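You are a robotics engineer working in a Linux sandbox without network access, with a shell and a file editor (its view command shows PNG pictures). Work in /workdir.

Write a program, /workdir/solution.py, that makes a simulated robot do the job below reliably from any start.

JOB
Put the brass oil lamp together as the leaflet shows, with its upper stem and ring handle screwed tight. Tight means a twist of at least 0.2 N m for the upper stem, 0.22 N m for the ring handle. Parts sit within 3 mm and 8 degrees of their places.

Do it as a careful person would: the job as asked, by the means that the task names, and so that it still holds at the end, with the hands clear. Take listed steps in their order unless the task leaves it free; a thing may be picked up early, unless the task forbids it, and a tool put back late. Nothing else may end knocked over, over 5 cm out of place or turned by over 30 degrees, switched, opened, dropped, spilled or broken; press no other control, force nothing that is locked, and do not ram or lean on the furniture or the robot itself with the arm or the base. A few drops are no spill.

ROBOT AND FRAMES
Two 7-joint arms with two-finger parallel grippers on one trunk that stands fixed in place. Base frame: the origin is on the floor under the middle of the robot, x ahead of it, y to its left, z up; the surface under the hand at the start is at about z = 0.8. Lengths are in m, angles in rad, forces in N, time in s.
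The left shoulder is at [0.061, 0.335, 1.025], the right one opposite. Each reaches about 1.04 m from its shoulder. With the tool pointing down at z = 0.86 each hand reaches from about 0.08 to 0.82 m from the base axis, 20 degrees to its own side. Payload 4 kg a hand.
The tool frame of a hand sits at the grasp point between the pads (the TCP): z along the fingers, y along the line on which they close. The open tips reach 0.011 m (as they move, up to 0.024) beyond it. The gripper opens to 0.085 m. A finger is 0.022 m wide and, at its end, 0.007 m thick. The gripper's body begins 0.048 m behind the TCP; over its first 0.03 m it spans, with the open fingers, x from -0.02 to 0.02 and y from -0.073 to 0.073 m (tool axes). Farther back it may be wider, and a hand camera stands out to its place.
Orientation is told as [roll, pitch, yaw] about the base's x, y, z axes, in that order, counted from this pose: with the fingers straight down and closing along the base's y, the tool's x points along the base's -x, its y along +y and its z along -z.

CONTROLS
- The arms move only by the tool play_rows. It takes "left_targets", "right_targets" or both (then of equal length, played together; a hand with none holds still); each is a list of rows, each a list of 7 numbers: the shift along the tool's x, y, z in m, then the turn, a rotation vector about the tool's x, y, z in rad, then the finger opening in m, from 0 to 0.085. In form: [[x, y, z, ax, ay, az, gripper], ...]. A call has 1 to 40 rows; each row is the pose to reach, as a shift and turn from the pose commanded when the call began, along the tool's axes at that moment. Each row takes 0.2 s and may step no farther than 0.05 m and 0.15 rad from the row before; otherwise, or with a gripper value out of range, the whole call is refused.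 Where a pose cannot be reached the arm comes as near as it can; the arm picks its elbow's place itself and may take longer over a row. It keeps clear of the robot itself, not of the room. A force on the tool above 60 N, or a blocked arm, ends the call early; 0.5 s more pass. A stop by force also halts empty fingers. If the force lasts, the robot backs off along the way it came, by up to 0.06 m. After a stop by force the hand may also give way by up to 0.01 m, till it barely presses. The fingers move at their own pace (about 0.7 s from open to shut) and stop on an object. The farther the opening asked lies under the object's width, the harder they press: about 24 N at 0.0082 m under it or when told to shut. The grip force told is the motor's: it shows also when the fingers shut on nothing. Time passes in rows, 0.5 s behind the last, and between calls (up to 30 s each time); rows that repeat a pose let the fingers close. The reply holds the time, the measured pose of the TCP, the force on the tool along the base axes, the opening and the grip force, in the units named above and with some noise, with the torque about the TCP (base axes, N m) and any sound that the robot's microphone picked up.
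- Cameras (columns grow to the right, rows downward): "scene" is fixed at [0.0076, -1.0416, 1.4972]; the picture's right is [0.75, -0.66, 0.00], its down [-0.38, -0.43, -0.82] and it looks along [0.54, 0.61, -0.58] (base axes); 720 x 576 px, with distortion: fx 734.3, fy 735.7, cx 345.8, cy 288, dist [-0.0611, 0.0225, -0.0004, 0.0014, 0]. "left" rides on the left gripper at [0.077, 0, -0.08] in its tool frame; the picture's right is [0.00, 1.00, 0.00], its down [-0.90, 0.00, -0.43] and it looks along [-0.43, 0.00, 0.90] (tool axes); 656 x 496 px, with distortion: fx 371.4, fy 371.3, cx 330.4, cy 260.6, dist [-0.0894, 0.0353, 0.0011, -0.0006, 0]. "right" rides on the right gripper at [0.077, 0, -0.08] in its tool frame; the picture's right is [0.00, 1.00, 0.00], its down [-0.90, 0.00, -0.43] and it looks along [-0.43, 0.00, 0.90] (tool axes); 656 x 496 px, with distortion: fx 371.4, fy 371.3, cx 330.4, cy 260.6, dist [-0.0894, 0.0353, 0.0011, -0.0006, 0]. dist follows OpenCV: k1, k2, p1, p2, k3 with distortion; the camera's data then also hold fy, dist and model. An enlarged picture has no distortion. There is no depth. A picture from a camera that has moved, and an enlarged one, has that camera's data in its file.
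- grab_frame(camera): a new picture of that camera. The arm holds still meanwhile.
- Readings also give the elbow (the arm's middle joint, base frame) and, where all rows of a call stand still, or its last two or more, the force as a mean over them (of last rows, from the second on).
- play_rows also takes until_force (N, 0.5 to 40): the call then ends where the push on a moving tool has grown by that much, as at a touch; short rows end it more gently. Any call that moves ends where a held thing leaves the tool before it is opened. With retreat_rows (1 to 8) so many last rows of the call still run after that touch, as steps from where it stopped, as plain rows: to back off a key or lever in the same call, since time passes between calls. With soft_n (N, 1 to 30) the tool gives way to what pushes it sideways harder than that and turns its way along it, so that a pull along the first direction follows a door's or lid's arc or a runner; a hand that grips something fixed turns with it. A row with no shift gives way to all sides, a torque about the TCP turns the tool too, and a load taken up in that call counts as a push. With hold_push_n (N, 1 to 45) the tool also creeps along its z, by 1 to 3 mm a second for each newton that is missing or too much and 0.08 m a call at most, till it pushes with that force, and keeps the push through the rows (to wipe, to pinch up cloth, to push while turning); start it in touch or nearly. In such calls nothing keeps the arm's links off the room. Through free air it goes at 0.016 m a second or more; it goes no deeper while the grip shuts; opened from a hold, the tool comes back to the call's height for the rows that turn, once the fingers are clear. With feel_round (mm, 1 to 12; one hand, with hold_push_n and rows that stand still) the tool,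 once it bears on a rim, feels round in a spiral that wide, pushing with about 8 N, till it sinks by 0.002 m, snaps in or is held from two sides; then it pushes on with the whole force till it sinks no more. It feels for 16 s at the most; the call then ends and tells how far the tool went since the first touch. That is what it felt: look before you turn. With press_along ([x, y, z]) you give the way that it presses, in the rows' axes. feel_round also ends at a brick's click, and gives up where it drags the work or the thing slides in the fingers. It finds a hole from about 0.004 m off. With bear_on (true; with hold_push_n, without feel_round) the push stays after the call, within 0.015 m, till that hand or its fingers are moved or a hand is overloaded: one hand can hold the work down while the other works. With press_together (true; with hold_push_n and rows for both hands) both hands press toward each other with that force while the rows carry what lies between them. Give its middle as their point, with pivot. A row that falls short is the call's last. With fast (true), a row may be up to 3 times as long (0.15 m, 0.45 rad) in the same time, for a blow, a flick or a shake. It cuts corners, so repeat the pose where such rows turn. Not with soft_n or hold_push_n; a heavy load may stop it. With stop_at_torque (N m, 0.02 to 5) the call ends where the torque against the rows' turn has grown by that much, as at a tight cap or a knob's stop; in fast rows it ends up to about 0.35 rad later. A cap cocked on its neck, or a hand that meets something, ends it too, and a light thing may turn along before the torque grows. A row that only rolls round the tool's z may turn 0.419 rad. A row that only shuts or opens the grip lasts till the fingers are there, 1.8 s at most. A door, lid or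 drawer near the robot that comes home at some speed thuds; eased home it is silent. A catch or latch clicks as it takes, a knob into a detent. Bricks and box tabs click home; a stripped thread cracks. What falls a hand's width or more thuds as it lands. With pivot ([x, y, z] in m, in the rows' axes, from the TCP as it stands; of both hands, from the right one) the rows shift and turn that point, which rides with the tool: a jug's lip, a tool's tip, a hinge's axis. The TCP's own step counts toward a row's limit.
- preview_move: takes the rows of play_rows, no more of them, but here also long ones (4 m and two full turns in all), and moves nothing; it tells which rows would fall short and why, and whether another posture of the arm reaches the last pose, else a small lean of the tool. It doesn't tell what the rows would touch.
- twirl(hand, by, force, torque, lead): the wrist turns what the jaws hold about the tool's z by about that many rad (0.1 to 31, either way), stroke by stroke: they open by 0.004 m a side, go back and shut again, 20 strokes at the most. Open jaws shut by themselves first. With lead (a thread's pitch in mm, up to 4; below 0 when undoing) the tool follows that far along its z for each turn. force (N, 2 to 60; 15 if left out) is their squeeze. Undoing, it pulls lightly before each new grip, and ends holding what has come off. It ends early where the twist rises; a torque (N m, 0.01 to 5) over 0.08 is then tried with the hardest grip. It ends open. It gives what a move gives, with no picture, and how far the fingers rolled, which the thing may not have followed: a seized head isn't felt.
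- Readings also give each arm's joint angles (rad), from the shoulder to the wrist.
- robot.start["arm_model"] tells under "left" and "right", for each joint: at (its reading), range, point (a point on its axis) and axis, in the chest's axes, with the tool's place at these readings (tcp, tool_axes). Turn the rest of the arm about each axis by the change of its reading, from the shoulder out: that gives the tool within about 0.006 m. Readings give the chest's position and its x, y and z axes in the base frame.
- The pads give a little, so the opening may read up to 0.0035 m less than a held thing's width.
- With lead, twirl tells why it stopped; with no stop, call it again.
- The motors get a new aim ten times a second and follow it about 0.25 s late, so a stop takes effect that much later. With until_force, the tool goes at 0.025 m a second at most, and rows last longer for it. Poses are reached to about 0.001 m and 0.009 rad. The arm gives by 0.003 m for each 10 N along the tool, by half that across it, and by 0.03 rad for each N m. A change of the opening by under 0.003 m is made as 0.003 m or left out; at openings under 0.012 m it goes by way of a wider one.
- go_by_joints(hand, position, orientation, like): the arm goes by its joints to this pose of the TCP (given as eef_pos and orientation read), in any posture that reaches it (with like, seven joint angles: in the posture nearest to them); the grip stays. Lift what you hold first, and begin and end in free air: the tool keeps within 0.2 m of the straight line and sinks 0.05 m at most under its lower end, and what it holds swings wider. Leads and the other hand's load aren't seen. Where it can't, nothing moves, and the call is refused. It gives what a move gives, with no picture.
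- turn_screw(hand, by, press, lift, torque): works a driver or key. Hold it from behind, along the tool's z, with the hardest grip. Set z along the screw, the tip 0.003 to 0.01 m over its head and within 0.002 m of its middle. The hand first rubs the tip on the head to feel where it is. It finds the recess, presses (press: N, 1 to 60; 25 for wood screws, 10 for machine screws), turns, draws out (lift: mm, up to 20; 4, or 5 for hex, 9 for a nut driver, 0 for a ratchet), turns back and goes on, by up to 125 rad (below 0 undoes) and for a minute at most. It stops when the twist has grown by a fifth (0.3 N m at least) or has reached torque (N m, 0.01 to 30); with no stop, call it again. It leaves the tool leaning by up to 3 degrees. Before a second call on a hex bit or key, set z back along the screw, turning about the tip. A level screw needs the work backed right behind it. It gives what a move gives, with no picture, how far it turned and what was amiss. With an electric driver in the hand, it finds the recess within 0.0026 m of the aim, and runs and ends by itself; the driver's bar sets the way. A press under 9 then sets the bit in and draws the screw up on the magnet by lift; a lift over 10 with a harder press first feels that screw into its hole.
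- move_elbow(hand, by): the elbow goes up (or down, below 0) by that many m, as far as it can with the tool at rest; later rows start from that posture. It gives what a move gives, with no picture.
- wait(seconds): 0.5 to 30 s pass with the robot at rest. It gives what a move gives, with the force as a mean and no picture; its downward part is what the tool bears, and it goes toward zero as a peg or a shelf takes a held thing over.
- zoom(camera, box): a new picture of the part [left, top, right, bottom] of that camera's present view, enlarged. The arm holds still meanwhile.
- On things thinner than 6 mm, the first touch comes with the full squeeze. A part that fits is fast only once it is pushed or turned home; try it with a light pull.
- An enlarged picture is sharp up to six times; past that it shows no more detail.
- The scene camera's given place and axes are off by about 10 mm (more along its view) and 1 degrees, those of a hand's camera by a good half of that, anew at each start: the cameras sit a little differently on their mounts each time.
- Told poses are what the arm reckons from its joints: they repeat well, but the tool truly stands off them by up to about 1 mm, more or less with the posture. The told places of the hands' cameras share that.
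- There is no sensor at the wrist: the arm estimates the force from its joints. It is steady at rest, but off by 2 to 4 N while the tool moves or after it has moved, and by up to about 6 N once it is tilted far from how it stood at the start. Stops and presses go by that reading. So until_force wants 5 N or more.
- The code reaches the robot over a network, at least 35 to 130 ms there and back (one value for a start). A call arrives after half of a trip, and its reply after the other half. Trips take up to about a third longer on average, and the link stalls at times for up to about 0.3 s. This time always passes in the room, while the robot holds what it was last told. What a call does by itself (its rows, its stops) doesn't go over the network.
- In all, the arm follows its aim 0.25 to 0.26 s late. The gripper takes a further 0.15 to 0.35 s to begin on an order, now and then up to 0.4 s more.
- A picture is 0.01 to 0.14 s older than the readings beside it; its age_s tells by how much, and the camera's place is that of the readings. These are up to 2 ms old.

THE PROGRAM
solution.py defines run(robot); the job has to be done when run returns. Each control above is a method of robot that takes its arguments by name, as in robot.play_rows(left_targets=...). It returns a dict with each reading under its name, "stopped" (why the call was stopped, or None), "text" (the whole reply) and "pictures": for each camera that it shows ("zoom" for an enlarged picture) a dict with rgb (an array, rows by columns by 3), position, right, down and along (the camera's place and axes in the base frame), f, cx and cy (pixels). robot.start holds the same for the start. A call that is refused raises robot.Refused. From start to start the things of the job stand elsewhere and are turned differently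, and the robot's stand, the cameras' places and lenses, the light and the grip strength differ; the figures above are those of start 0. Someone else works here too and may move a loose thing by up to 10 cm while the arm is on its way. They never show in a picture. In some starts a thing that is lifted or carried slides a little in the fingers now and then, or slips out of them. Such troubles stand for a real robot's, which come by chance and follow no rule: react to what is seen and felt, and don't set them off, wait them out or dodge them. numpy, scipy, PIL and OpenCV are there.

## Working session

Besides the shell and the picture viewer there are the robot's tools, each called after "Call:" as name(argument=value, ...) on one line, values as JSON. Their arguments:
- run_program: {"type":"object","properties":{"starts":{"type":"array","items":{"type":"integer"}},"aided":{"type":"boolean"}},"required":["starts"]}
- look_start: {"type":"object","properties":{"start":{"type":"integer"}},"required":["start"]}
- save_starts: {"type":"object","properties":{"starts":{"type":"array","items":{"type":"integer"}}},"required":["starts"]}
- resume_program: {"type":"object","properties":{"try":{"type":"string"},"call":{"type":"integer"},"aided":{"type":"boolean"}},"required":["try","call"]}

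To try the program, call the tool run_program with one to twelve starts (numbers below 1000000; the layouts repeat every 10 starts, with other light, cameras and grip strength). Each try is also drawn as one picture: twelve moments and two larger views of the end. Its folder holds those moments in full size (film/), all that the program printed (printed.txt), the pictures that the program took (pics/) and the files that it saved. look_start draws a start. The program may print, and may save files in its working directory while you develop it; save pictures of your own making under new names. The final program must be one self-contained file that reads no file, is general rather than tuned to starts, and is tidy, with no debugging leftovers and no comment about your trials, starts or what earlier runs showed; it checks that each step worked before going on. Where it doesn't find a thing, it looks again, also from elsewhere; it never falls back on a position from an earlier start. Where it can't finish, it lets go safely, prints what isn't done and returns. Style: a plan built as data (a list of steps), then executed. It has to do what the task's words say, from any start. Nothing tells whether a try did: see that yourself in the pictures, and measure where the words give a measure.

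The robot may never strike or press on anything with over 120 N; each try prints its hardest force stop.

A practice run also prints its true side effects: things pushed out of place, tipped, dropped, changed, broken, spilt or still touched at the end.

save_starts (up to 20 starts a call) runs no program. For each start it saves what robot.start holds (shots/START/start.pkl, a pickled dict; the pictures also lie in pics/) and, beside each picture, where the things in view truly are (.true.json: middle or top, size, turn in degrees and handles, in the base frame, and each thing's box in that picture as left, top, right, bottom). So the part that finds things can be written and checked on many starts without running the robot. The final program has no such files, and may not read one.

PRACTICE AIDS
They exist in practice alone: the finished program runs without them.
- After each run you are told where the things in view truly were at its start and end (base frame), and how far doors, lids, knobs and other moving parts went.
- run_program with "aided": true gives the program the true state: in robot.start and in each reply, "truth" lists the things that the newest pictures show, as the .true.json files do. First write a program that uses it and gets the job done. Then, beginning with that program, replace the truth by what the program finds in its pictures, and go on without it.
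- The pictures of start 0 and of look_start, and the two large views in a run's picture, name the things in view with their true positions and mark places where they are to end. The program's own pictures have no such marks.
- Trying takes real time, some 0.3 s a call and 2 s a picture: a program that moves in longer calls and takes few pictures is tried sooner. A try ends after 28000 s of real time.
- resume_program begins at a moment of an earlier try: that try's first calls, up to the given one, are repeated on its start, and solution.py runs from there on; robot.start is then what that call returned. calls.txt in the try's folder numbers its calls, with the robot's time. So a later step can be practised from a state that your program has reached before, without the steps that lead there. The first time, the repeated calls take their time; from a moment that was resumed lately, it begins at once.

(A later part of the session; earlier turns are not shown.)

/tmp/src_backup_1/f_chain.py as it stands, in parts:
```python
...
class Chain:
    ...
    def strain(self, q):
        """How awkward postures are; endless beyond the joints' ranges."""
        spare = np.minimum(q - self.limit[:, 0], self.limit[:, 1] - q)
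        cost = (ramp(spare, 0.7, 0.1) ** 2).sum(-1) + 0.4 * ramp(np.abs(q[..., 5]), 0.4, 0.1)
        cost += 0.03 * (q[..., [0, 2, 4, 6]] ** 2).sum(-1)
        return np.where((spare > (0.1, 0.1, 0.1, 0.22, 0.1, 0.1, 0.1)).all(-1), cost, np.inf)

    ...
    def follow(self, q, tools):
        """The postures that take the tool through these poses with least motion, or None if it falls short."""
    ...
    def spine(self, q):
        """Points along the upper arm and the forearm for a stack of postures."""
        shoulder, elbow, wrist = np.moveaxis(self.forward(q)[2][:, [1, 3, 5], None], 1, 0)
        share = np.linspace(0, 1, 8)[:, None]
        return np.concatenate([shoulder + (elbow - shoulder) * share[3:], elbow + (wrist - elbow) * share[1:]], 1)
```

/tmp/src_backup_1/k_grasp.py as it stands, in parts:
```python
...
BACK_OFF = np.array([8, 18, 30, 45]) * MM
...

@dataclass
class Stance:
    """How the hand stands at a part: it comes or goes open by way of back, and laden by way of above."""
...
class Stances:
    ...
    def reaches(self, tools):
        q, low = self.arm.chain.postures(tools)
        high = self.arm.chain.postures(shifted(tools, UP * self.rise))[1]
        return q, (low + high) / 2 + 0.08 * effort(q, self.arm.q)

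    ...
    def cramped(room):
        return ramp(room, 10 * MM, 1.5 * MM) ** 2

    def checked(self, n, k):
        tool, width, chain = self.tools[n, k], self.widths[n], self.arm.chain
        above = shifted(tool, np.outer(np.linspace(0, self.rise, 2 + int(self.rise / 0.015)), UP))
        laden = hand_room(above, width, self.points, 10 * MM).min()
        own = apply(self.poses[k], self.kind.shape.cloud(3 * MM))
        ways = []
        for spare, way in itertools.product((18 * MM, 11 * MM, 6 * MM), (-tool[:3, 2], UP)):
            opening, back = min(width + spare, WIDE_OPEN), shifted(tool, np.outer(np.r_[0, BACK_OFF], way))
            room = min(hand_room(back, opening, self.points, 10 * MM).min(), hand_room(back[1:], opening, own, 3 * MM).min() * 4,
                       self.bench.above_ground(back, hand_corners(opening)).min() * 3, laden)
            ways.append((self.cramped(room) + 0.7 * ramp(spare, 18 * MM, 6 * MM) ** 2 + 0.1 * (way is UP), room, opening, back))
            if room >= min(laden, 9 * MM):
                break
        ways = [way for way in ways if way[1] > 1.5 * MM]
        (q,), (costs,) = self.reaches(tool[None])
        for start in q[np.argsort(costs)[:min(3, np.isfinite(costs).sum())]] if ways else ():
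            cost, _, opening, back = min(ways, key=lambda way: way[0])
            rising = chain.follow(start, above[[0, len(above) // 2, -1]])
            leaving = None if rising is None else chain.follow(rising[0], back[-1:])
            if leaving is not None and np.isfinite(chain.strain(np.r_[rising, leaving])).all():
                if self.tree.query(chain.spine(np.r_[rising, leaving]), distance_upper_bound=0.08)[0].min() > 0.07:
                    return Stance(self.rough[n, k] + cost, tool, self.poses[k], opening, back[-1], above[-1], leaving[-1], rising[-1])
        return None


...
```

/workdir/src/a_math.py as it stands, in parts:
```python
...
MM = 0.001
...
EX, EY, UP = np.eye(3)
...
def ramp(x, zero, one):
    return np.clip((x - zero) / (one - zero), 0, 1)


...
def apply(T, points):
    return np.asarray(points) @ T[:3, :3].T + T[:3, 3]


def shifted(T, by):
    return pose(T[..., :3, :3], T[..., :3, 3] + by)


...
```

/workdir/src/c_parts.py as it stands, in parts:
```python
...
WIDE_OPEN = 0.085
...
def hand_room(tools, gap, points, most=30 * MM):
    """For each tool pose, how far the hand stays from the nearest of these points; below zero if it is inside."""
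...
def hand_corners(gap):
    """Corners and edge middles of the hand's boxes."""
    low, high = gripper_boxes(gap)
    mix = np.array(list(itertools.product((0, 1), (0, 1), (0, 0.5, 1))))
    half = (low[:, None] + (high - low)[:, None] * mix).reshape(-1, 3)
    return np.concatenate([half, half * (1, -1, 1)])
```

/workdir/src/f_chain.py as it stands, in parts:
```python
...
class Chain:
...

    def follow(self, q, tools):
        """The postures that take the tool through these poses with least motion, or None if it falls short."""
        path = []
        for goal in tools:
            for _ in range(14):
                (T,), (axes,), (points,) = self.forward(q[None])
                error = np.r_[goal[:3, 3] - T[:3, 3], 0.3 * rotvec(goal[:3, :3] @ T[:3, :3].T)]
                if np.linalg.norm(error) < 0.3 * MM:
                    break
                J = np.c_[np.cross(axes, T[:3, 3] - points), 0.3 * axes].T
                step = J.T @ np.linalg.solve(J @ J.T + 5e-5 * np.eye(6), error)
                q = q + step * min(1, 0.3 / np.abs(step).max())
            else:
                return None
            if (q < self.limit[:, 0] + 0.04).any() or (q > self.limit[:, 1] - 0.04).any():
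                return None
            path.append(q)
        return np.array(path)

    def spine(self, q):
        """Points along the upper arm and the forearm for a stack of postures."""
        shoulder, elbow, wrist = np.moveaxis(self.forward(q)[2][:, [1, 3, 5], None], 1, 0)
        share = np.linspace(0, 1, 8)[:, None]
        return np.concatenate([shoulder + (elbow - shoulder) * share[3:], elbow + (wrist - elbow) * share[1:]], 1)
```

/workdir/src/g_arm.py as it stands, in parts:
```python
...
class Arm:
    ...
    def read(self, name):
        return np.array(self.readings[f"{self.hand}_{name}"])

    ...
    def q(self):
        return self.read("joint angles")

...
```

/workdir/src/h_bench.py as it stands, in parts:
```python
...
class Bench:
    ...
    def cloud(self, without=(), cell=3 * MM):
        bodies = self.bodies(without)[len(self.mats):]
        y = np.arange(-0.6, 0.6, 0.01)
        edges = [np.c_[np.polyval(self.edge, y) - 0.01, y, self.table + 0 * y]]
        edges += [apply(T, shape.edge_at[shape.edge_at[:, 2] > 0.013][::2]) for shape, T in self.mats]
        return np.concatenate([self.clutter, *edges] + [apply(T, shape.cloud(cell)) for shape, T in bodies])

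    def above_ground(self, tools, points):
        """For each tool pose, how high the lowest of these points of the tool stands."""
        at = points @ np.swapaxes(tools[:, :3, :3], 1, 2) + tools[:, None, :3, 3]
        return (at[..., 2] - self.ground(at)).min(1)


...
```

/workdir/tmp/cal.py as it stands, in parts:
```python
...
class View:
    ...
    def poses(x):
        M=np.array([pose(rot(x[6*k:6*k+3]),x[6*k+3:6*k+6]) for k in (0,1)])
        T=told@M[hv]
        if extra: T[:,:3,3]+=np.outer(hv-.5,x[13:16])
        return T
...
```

```bash
cd /workdir && python3 - <<'E'
s=open('src/k_grasp.py').read()
a=s.index('    def checked(self'); b=s.index('@dataclass\nclass Goal')
s=s[:a]+'''    def follow(self, q, tools):
        """The postures along these tool poses if they are easy and free, else None."""
        chain = self.arm.chain
        path = chain.follow(q, tools)
        if path is None or np.isinf(chain.strain(path)).any():
            return None
        return path if self.tree.query(chain.spine(path), distance_upper_bound=0.08)[0].min() > 0.07 else None

    def checked(self, n, k):
        tool, width = self.tools[n, k], self.widths[n]
        above = shifted(tool, np.outer(np.linspace(0, self.rise, 2 + int(self.rise / 0.015)), UP))
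        laden = hand_room(above, width, self.points, 10 * MM).min()
        (q,), (costs,) = self.reaches(tool[None])
        paths = (self.follow(start, above[[0, len(above) // 2, -1]]) for start in q[np.argsort(costs)[:min(3, np.isfinite(costs).sum())]])
        rising = next((path for path in paths if path is not None), None) if laden > 1.5 * MM else None
        if rising is None:
            return None
        own, best = apply(self.poses[k], self.kind.shape.cloud(3 * MM)), None
        ways = [(-tool[:3, 2], 0.0), (UP, 0.1)]
        ways += [(tool[:3, 0], 0.5), (-tool[:3, 0], 0.5)] if self.rise == 0 else []
        for spare, (way, extra) in itertools.product((18 * MM, 11 * MM, 6 * MM), ways):
            cost = self.rough[n, k] + extra + 0.7 * ramp(spare, 18 * MM, 6 * MM) ** 2
            if best and cost + self.cramped(laden) >= best.cost:
                continue
            opening, back = min(width + spare, WIDE_OPEN), shifted(tool, np.outer(np.r_[0, BACK_OFF], way))
            room = min(hand_room(back, opening, self.points, 10 * MM).min(), hand_room(back[1:], opening, own, 3 * MM).min() * 4,
                       self.bench.above_ground(back, hand_corners(opening)).min() * 3, laden)
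            cost += self.cramped(room)
            leaving = self.follow(rising[0], back[-1:]) if room > 1.5 * MM and not (best and cost >= best.cost) else None
            if leaving is not None:
                best = Stance(cost, tool, self.poses[k], opening, back[-1], above[-1], leaving[-1], rising[-1])
        return best


'''+s[b:]
open('src/k_grasp.py','w').write(s)
E
cat tmp/t18.py | head -40
```

```text
from dev import *
import dev,multiprocessing as mp
from tmp.t13 import judge
dev.VERBOSE=False
def one(run):
    b,arms=state(run,'survey');tr=truth(start_of(run));t0=time.time()
    tree=cKDTree(b.clutter[b.clutter[:,2]>b.table+.1])
    for site in b.sites: site.views=[v for v in site.views if tree.query(np.linspace(site.centre,v.eye,40)[8:])[0].min()>.012]
    left=accept(b,b.sites)
    return run,round(time.time()-t0),'wrong',[t.kind.name for t in b.things if not judge(t,tr)],'missing',[k.name for k in b.missing],[round(s.verdict[2],2) for s in left]
if __name__=='__main__':
  print({k.name:[round(float(np.degrees(np.arccos(R[2,2])))) for R in resting(k)] for k in KINDS})
  for o in mp.Pool(2).imap(one,CLOSE): print(*o)
```

```bash
cd /workdir; ls; wc -l src/*.py; cat build.sh
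```

```text
__pycache__
build.sh
dev.py
lg.py
mont.py
pics
runs
shots
solution.py
src
start0
tmp
truths.py
    93 src/a_math.py
    78 src/b_shapes.py
   172 src/c_parts.py
    62 src/d_view.py
   146 src/e_fit.py
    89 src/f_chain.py
   140 src/g_arm.py
   190 src/h_bench.py
   209 src/i_survey.py
   232 src/j_find.py
   168 src/k_grasp.py
    69 src/l_moves.py
   135 src/m_look.py
   239 src/n_handle.py
    58 src/o_place.py
   172 src/p_steps.py
    81 src/x_dev.py
  2333 total
#!/bin/bash
# usage: build.sh [experiment.py]  (no argument: the final program)
cd /workdir
if [ -n "$1" ]; then cat src/[a-w]_*.py src/x_dev.py "$@" > solution.py; else cat src/[a-w]_*.py > solution.py; fi
python3 -m py_compile solution.py && wc -l solution.py
```

```bash
cd /workdir; cat src/a_math.py src/b_shapes.py src/c_parts.py src/d_view.py
```

```text
"""Puts the brass oil lamp together as its leaflet shows."""
import contextlib
import functools
import itertools
from dataclasses import dataclass, field

import cv2
import numpy as np
from scipy import ndimage, stats
from scipy.sparse import csgraph
from scipy.spatial import ConvexHull, cKDTree
from scipy.spatial.transform import Rotation, Slerp

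cv2.setNumThreads(1)

MM = 0.001
DEG = np.pi / 180
EX, EY, UP = np.eye(3)
HANDS = ("left", "right")
SIDE = {"left": 1, "right": -1}


# ---------------------------------------------------------------- poses

def unit(v):
    v = np.asarray(v, float)
    return v / np.maximum(np.linalg.norm(v, axis=-1, keepdims=True), 1e-12)


def ramp(x, zero, one):
    return np.clip((x - zero) / (one - zero), 0, 1)


def rot(vector):
    return Rotation.from_rotvec(vector).as_matrix()


def rotvec(R):
    return Rotation.from_matrix(R).as_rotvec()


def pose(R=np.eye(3), p=(0.0, 0.0, 0.0)):
    """A 4 x 4 pose, or a stack of them."""
    R, p = np.asarray(R), np.asarray(p)
    T = np.zeros(np.broadcast_shapes(R.shape[:-2], p.shape[:-1]) + (4, 4))
    T[..., :3, :3], T[..., :3, 3], T[..., 3, 3] = R, p, 1
    return T


def inv(T):
    R = np.swapaxes(T[..., :3, :3], -1, -2)
    return pose(R, -(R @ T[..., :3, 3:])[..., 0])


def apply(T, points):
    return np.asarray(points) @ T[:3, :3].T + T[:3, 3]


def shifted(T, by):
    return pose(T[..., :3, :3], T[..., :3, 3] + by)


def spin(angle):
    """A turn about z."""
    return pose(rot(np.multiply.outer(angle, UP)))


def swing(a, b):
    """The shortest rotation that takes direction a to direction b."""
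    axis = np.cross(a, b)
    if np.linalg.norm(axis) < 1e-9:
        axis = np.cross(a, (0.6, 0.8, 0.0))
    return rot(unit(axis) * angle_between(a, b))


def angle_between(a, b):
    return np.arccos(np.clip((unit(a) * unit(b)).sum(-1), -1, 1))


def wrap(angle, period=2 * np.pi):
    return (angle + period / 2) % period - period / 2


def heading(T):
    """How far a roughly upright pose is turned about the vertical."""
    return np.arctan2(T[1, 0] - T[0, 1], T[0, 0] + T[1, 1])


def thin_out(points, cell):
    """One point for each cell of a grid."""
    key = np.floor(points / cell).astype(np.int64) @ np.array([1 << 40, 1 << 20, 1])
    return points[np.unique(key, return_index=True)[1]]


# ---------------------------------------------------------------- shapes

def lathe(profile, sides=32, T=np.eye(4), flutes=(0, 0.0)):
    """Rings of vertices for a closed (radius, height) profile given in mm, counterclockwise."""
    r, z = np.array(profile, float).T[:, :, None] * MM
    a = np.arange(sides) * 2 * np.pi / sides
    r = r * (1 - flutes[1] * np.abs(np.sin(flutes[0] * a / 2)))
    return apply(T, np.stack([r * np.cos(a), r * np.sin(a), z + 0 * a], -1))


def prism(outline, low, high, T=np.eye(4), pocket=None):
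    """Rings of vertices for a counterclockwise outline in mm, drawn up from low to high; pocket is (outline, floor)."""
    middle = np.tile(np.mean(outline, 0), (len(outline), 1))
    top = [(pocket[0], high), pocket, (middle, pocket[1])] if pocket else [(middle, high)]
    rings = [np.c_[ring, np.full(len(ring), z)] for ring, z in ((middle, low), (outline, low), (outline, high), *top)]
    return apply(T, np.array(rings) * MM)


def oblong(half_x, half_y, x=0.0, y=0.0):
    return [(x + a * half_x, y + b * half_y) for a, b in ((1, -1), (1, 1), (-1, 1), (-1, -1))]


def tube(a, b, radius):
    """A round bar between two points given in mm."""
    length = np.linalg.norm(np.subtract(b, a))
    T = pose(swing(UP, np.subtract(b, a)), np.array(a) * MM)
    return lathe([(0, 0), (radius, 0), (radius, length), (0, length)], 12, T)


class Shape:
    """A solid made of lofts: its faces, points along its edges and points over its surface."""

    def __init__(self, *lofts):
        faces, normals, edges = [], [], []
        for V in lofts:
            ahead, above = np.roll(V, -1, 1), np.roll(V, -1, 0)
            quads = np.stack([V, ahead, np.roll(ahead, -1, 0), above], 2)
            N = np.cross(quads[:, :, 2] - V, above - ahead)
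            real = np.linalg.norm(N, axis=-1) > 1e-10
            N = unit(N)
            faces.append(quads[real])
            normals.append(N[real])
            for end, axis in ((ahead, 0), (above, 1)):
                keep = real & np.roll(real, 1, axis) & (np.linalg.norm(end - V, axis=-1) > 1e-6)
                edges.append(np.stack([V, end, N, np.roll(N, 1, axis)], 2)[keep])
        self.faces, self.normals = np.concatenate(faces), np.concatenate(normals)
        self.vertices = thin_out(self.faces.reshape(-1, 3), 0.2 * MM)
        self.low, self.high = self.vertices.min(0), self.vertices.max(0)
        self.middle = (self.low + self.high) / 2
        self.radius = np.linalg.norm(self.vertices - self.middle, axis=1).max()
        self._sample_edges(np.concatenate(edges))
        self._clouds = {}

    def _sample_edges(self, edges):
        a, b = edges[:, 0], edges[:, 1]
        length = np.linalg.norm(b - a, axis=1)
        count = np.ceil(length / np.clip(self.radius / 20, 1 * MM, 2.5 * MM)).astype(int)
        k = np.repeat(np.arange(len(a)), count)
        along = (np.arange(len(k)) - np.repeat(np.cumsum(count) - count, count) + 0.5) / count[k]
        self.edge_at = a[k] + (b - a)[k] * along[:, None]
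        self.edge_along, self.edge_length = unit(b - a)[k], (length / count)[k]
        self.edge_normals = edges[k, 2:]
        self.edge_sharp = angle_between(edges[k, 2], edges[k, 3]) > 50 * DEG

    def cloud(self, cell):
        """Points over the surface, about one cell apart."""
        if cell not in self._clouds:
            sides = np.linalg.norm(self.faces - np.roll(self.faces, -1, 1), axis=2)
            counts = np.ceil(np.maximum(sides[:, :2], sides[:, 2:]) / cell * 1.3).astype(int) + 1
            points = []
            for n, m in np.unique(counts, axis=0):
                u, v = (g.ravel() for g in np.meshgrid(np.linspace(0, 1, n), np.linspace(0, 1, m)))
                mix = np.stack([(1 - u) * (1 - v), u * (1 - v), u * v, (1 - u) * v], 1)
                points.append((mix @ self.faces[(counts == (n, m)).all(1)]).reshape(-1, 3))
            self._clouds[cell] = thin_out(np.concatenate(points), cell)
        return self._clouds[cell]



# ---------------------------------------------------------------- the lamp's parts, in mm, each standing upright

@dataclass(eq=False)
class Kind:
    """A sort of part.

    grips: (width, heading of the closing line in degrees, lowest and highest place that the pads touch).
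    turns: how many turns about its axis look alike, 0 for a round part.
    brass: the heights between which it always shows brass.
    """
    name: str
    shape: Shape
    grips: list
    turns: int = 0
    flips: bool = False
    count: int = 1
    brass: tuple = (0, 200)

    @property
    def height(self):
        return self.shape.high[2]


def font_lofts():
    lofts = [lathe([(4.3, 0), (14, 0), (23.6, 5.7), (27.7, 16), (26.6, 24), (25.3, 40), (21.8, 40), (21.8, 6),
                    (7.1, 6), (7.1, 34.3), (4.3, 34.3)])]
    for quarter in spin(np.arange(4) * np.pi / 2):
        lofts += [apply(quarter, loft) for loft in (
            tube((24, 0, 13.9), (42.5, 0, 13.2), 4.7), tube((42.5, 0, 13.2), (55.5, 0, 21), 4.7),
            lathe([(0, 20.9), (5.9, 20.9), (9.1, 25.3), (9.1, 40), (5.3, 40), (5.3, 29), (0, 29)], 20,
                  pose(p=CUP_RADIUS * EX)))]
    return lofts


def bar_lofts():
    lofts = [lathe([(4.3, 0), (10.4, 0), (10.4, 16), (4.3, 16)])]
    for x in (SLOT_RADIUS / MM, -SLOT_RADIUS / MM):
        lofts += [prism(oblong(21.9, 2.9, np.sign(x) * 30.9), 4.7, 11.3),
                  prism(oblong(5.4, 12.5, x), 0, 16, pocket=(oblong(2.6, 8.6, x), SHADE_SEAT / MM))]
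    return lofts


def ring_lofts():
    around = np.arange(16) * np.pi / 8
    return [lathe([(4, 0), (11, 0), (11, 11.5), (6, 17.9), (0, 17.9), (0, 10), (4, 10)], 24),
            lathe(np.c_[16 + 3.2 * np.cos(around), 3.2 * np.sin(around)], 32, pose(rot(EX * np.pi / 2), UP * 34.7 * MM))]


def shade_lofts():
    half = [(8.1, 13.8), (23.6, 28), (26.8, 49.1), (20.4, 65.6)]
    on_edge = pose(np.array([[0.0, 0, 1], [1, 0, 0], [0, 1, 0]]))
    return [prism(half + [(0, 73.3)] + [(-y, z) for y, z in half[::-1]], -1, 1, on_edge),
            prism(oblong(7.7, 6.9, 0, 6.9), -2, 2, on_edge)]


CUP_RADIUS, SLOT_RADIUS = 58 * MM, 58 * MM
FOOT_SEAT, STEM_SEAT, WICK_SEAT, SHADE_SEAT = 28 * MM, 40.3 * MM, 28 * MM, 2.2 * MM

FOOT = Kind("lamp foot", Shape(lathe(
    [(0, 0), (64.6, 0), (64.8, 3.8), (64.1, 6.2), (52, 13.1), (23, 20), (15.7, 23.7), (16.1, 26.1), (16.3, 27.7),
     (3.6, 27.7), (3.6, 171), (3, 172), (0, 172)], 48)), [(7.8, 0, 125, 145)])
BALUSTER = Kind("baluster", Shape(lathe(
    [(4.4, 0), (13.8, 0), (14, 3.9), (9.1, 7), (14.7, 14.5), (14.8, 17.6), (9.6, 31.7), (12.9, 33.8), (13.1, 38),
     (4.4, 38)])), [(32.5, 0, 13, 19)])
PAN = Kind("drip pan", Shape(lathe(
    [(4.4, 0), (30, 0), (53.7, 7.6), (54.1, 8.3), (52.8, 8.1), (30, 2), (12.1, 2), (12.1, 15.8), (4.4, 15.8)], 48)),
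    [(24.2, 0, 7, 16)])
BEAD = Kind("brass bead", Shape(lathe([(4.4, 0), (9, 0), (13.3, 5.1), (13.3, 12.9), (9, 18), (4.4, 18)])),
            [(27, 0, 6, 12)], flips=True)
FONT = Kind("oil font", Shape(*font_lofts()), [(55.4, 45, 15, 24)], turns=4)
WICK = Kind("wick holder", Shape(lathe(
    [(0, 0), (3.5, 0), (4.7, 2), (4.7, 12), (7.8, 12), (7.8, 26.2), (3.2, 28.6), (3.2, 34), (2, 36), (0, 36)], 24)),
    [(15.8, 0, 13, 25)], count=4, brass=(0, 28))
LID = Kind("font lid", Shape(lathe([(4.4, 0), (25.8, 0), (26, 2.8), (20.2, 7.7), (10, 10), (10, 20), (4.4, 20)])),
           [(20, 0, 12, 20)])
STEM = Kind("upper stem", Shape(lathe(
    [(4, 0), (13.1, 0), (13.1, 16.4), (7.1, 20.3), (10.4, 28), (6.8, 34.3), (11.9, 37.4), (11.9, 40.3), (3.8, 40.3),
     (3.8, 74.5), (3.3, 76), (0, 76), (0, 12), (4, 12)], 24)), [(26.2, 0, 7, 16), (7.6, 0, 48, 62)])
BAR = Kind("shade bar", Shape(*bar_lofts()), [(20.8, 90, 4, 15)], turns=2)
COLLAR = Kind("fluted collar", Shape(
    lathe([(4.8, 1.6), (9, 1.6), (14.5, 5.8), (14.5, 11), (13.7, 12), (4.8, 12)], 32, flutes=(8, 0.107)),
    lathe([(4.4, 1), (5.4, 0), (9.4, 0), (9.4, 1.6), (4.4, 1.6)])), [(29, 0, 5.5, 11.5)], turns=8)
RING = Kind("ring handle", Shape(*ring_lofts()), [(22, 90, 3, 11), (22, 0, 2, 10), (38.4, 0, 32, 38)], turns=2)
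SHADE = Kind("lamp shade", Shape(*shade_lofts()), [(2, 0, 50, 62)], turns=2, count=2, brass=(13, 74))
KINDS = (FOOT, FONT, PAN, BAR, SHADE, LID, STEM, RING, BALUSTER, BEAD, COLLAR, WICK)


@dataclass(eq=False)
class Thing:
    """One part: its pose, the part that bears it once it is mounted, and whether it has gone astray."""
    kind: Kind
    T: np.ndarray
    host: "Thing" = None
    lost: bool = False

    @property
    def body(self):
        return self.kind.shape, self.T

    @property
    def middle(self):
        return apply(self.T, self.kind.shape.middle)

    @property
    def corners(self):
        return apply(self.T, self.kind.shape.vertices)


# ---------------------------------------------------------------- the gripper, in its tool frame

CAMERA = pose(rot(rotvec(np.array([[0, -0.9026, -0.4305], [1, 0, 0], [0, -0.4305, 0.9026]]))), (0.077, 0.0, -0.081))
WIDE_OPEN = 0.085


def fingertip(gap):
    """How far beyond the TCP the fingers reach."""
    return np.sqrt(0.05706 ** 2 - (0.0375 - (WIDE_OPEN - gap) / 2) ** 2) - 0.032


def gripper_boxes(gap):
    """Lower and upper corners of boxes that hold the half of the hand at positive y."""
    tip, y = fingertip(gap) / MM, gap / 2 / MM
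    boxes = [((-11, y, tip - 38), (11, y + 7.5, tip)),
             ((-8, y, tip - 38), (8, y + 13.5, tip - 12)),
             ((-14, y + 1, tip - 58), (14, y + 32, tip - 36)),
             ((-20, min(y + 1, 7 + y / 3), -48), (20, y + 22, tip - 42)),
             ((-21, -75, -82), (21, 75, -47)),
             ((-54, -30, -122), (0, 30, -78)),
             ((0, -25, -120), (97, 25, -77)),
             ((0, -50, -165), (93, 50, -130)),
             ((-46, -46, -330), (46, 46, -82))]
    return np.moveaxis(np.array(boxes, np.float32), 1, 0) * MM


@functools.cache
def finger_shape(gap_mm, boxes=3):
    """The fingers, or with more of the boxes the whole hand."""
    low, high = gripper_boxes(gap_mm * MM)[:, :boxes] / MM
    return Shape(*[prism(oblong((b[0] - a[0]) / 2 + 1.5, (b[1] - a[1]) / 2 + 0.7, 0, side * (a[1] + b[1]) / 2), a[2], b[2] + 1.5)
                   for a, b in zip(low, high) for side in (1, -1)])


def fingers_in(view):
    """The fingers that stand in a hand camera's own picture."""
    return [(finger_shape(round(view.gap / MM)), view.tool)]


def hand_room(tools, gap, points, most=30 * MM):
    """For each tool pose, how far the hand stays from the nearest of these points; below zero if it is inside."""
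    low, high = gripper_boxes(gap)
    room = np.full(len(tools), most)
    points = points.astype(np.float32)
    for first in range(0, len(tools), 40):
        T = tools[first:first + 40].astype(np.float32)
        local = (points - T[:, None, :3, 3]) @ T[:, :3, :3]
        local[..., 1] = np.abs(local[..., 1])
        k, n = np.nonzero(((local > low.min(0) - most) & (local < high.max(0) + most)).all(-1))
        out = np.maximum(low - local[k, n, None], local[k, n, None] - high)
        distance = np.sqrt((np.maximum(out, 0) ** 2).sum(-1)) + np.minimum(out.max(-1), 0)
        np.minimum.at(room, first + k, distance.min(-1, initial=most))
    return room


@functools.lru_cache(64)
def hand_corners(gap):
    """Corners and edge middles of the hand's boxes."""
    low, high = gripper_boxes(gap)
    mix = np.array(list(itertools.product((0, 1), (0, 1), (0, 0.5, 1))))
    half = (low[:, None] + (high - low)[:, None] * mix).reshape(-1, 3)
    return np.concatenate([half, half * (1, -1, 1)])

# ---------------------------------------------------------------- pictures

class View:
    """One picture without distortion, with the place of its camera."""

    def __init__(self, picture, hand, gap, told_tool):
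        self.hand, self.gap, self.told_tool = hand, gap, told_tool
        self.K = np.array([[picture["f"], 0, picture["cx"]],
                           [0, picture.get("fy", picture["f"]), picture["cy"]], [0, 0, 1]])
        self.rgb = np.ascontiguousarray(picture["rgb"])
        if "dist" in picture:
            self.rgb = cv2.undistort(self.rgb, self.K, np.array(picture["dist"]))
        axes = np.stack([picture["right"], picture["down"], picture["along"]], 1)
        self.T = self.told = pose(rot(rotvec(axes)), picture["position"])
        self.tool, self.gain = told_tool, np.ones(3, np.float32)
        self.size = np.array(self.rgb.shape[1::-1])

    @property
    def eye(self):
        return self.T[:3, 3]

    def project(self, points):
        x = (points - self.eye) @ (self.T[:3, :3] @ self.K.T)
        return x[..., :2] / np.maximum(x[..., 2:], 1e-3), x[..., 2]

    def rays(self, uv):
        """Directions in the camera's axes, of depth one."""
        return np.concatenate([uv, np.ones(uv.shape[:-1] + (1,))], -1) @ np.linalg.inv(self.K).T

    def inside(self, uv, border=2):
        return ((uv >= border) & (uv < self.size - border)).all(-1)

    def onto_plane(self, image, origin, cell, shape):
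        """An image of this view as it falls on a level grid; rows run along x, columns along y."""
        grid = np.array([[0, cell, origin[0]], [cell, 0, origin[1]], [0, 0, origin[2]], [0, 0, 1]])
        return cv2.warpPerspective(image, self.K @ inv(self.T)[:3] @ grid, shape[::-1],
                                   flags=cv2.INTER_LINEAR | cv2.WARP_INVERSE_MAP)

    def layers(self):
        """Lightness, two hues and how much like brass each pixel looks."""
        smooth = cv2.GaussianBlur(self.rgb.astype(np.float32), (0, 0), 0.8)
        r, g, b = np.moveaxis(np.log(smooth * self.gain + 12), 2, 0)
        warm, yellow = r - g, g - b
        glint, dark = ramp(smooth[..., 0], 233, 250), ramp(g, 4.6, 3.9)
        printed = ramp(g, 4.6, 4.85) * ramp(warm - 0.1 * yellow, 0.13, 0.07) * (1 - glint)
        brass = ramp(yellow + 0.14 * dark, 0.3, 0.46) * ramp(warm + 0.06 * dark, -0.06, 0.0)
        brass *= ramp(warm - 0.5 * yellow, 0.26, 0.14) * (1 - printed)
        return np.dstack([g, warm, yellow, brass]).astype(np.float32)

    def brass(self):
        """Two bytes a pixel: how much like brass or a glint on brass it looks, and whether it shows the scene."""
        light, brass = self.layers[..., 0], self.layers[..., 3]
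        wide = np.ones((int(self.K[0, 0] / 34) | 1,) * 2)
        glints = np.maximum(cv2.morphologyEx(brass, cv2.MORPH_CLOSE, wide) * ramp(light, 4.9, 5.1), 0.6 * (self.rgb[..., 1] > 247))
        self.forget()
        return (np.dstack([np.maximum(brass, glints), np.ones_like(brass)]) * unhidden(self)[..., None] * 255).astype(np.uint8)

    def forget(self):
        self.__dict__.pop("layers", None)
```

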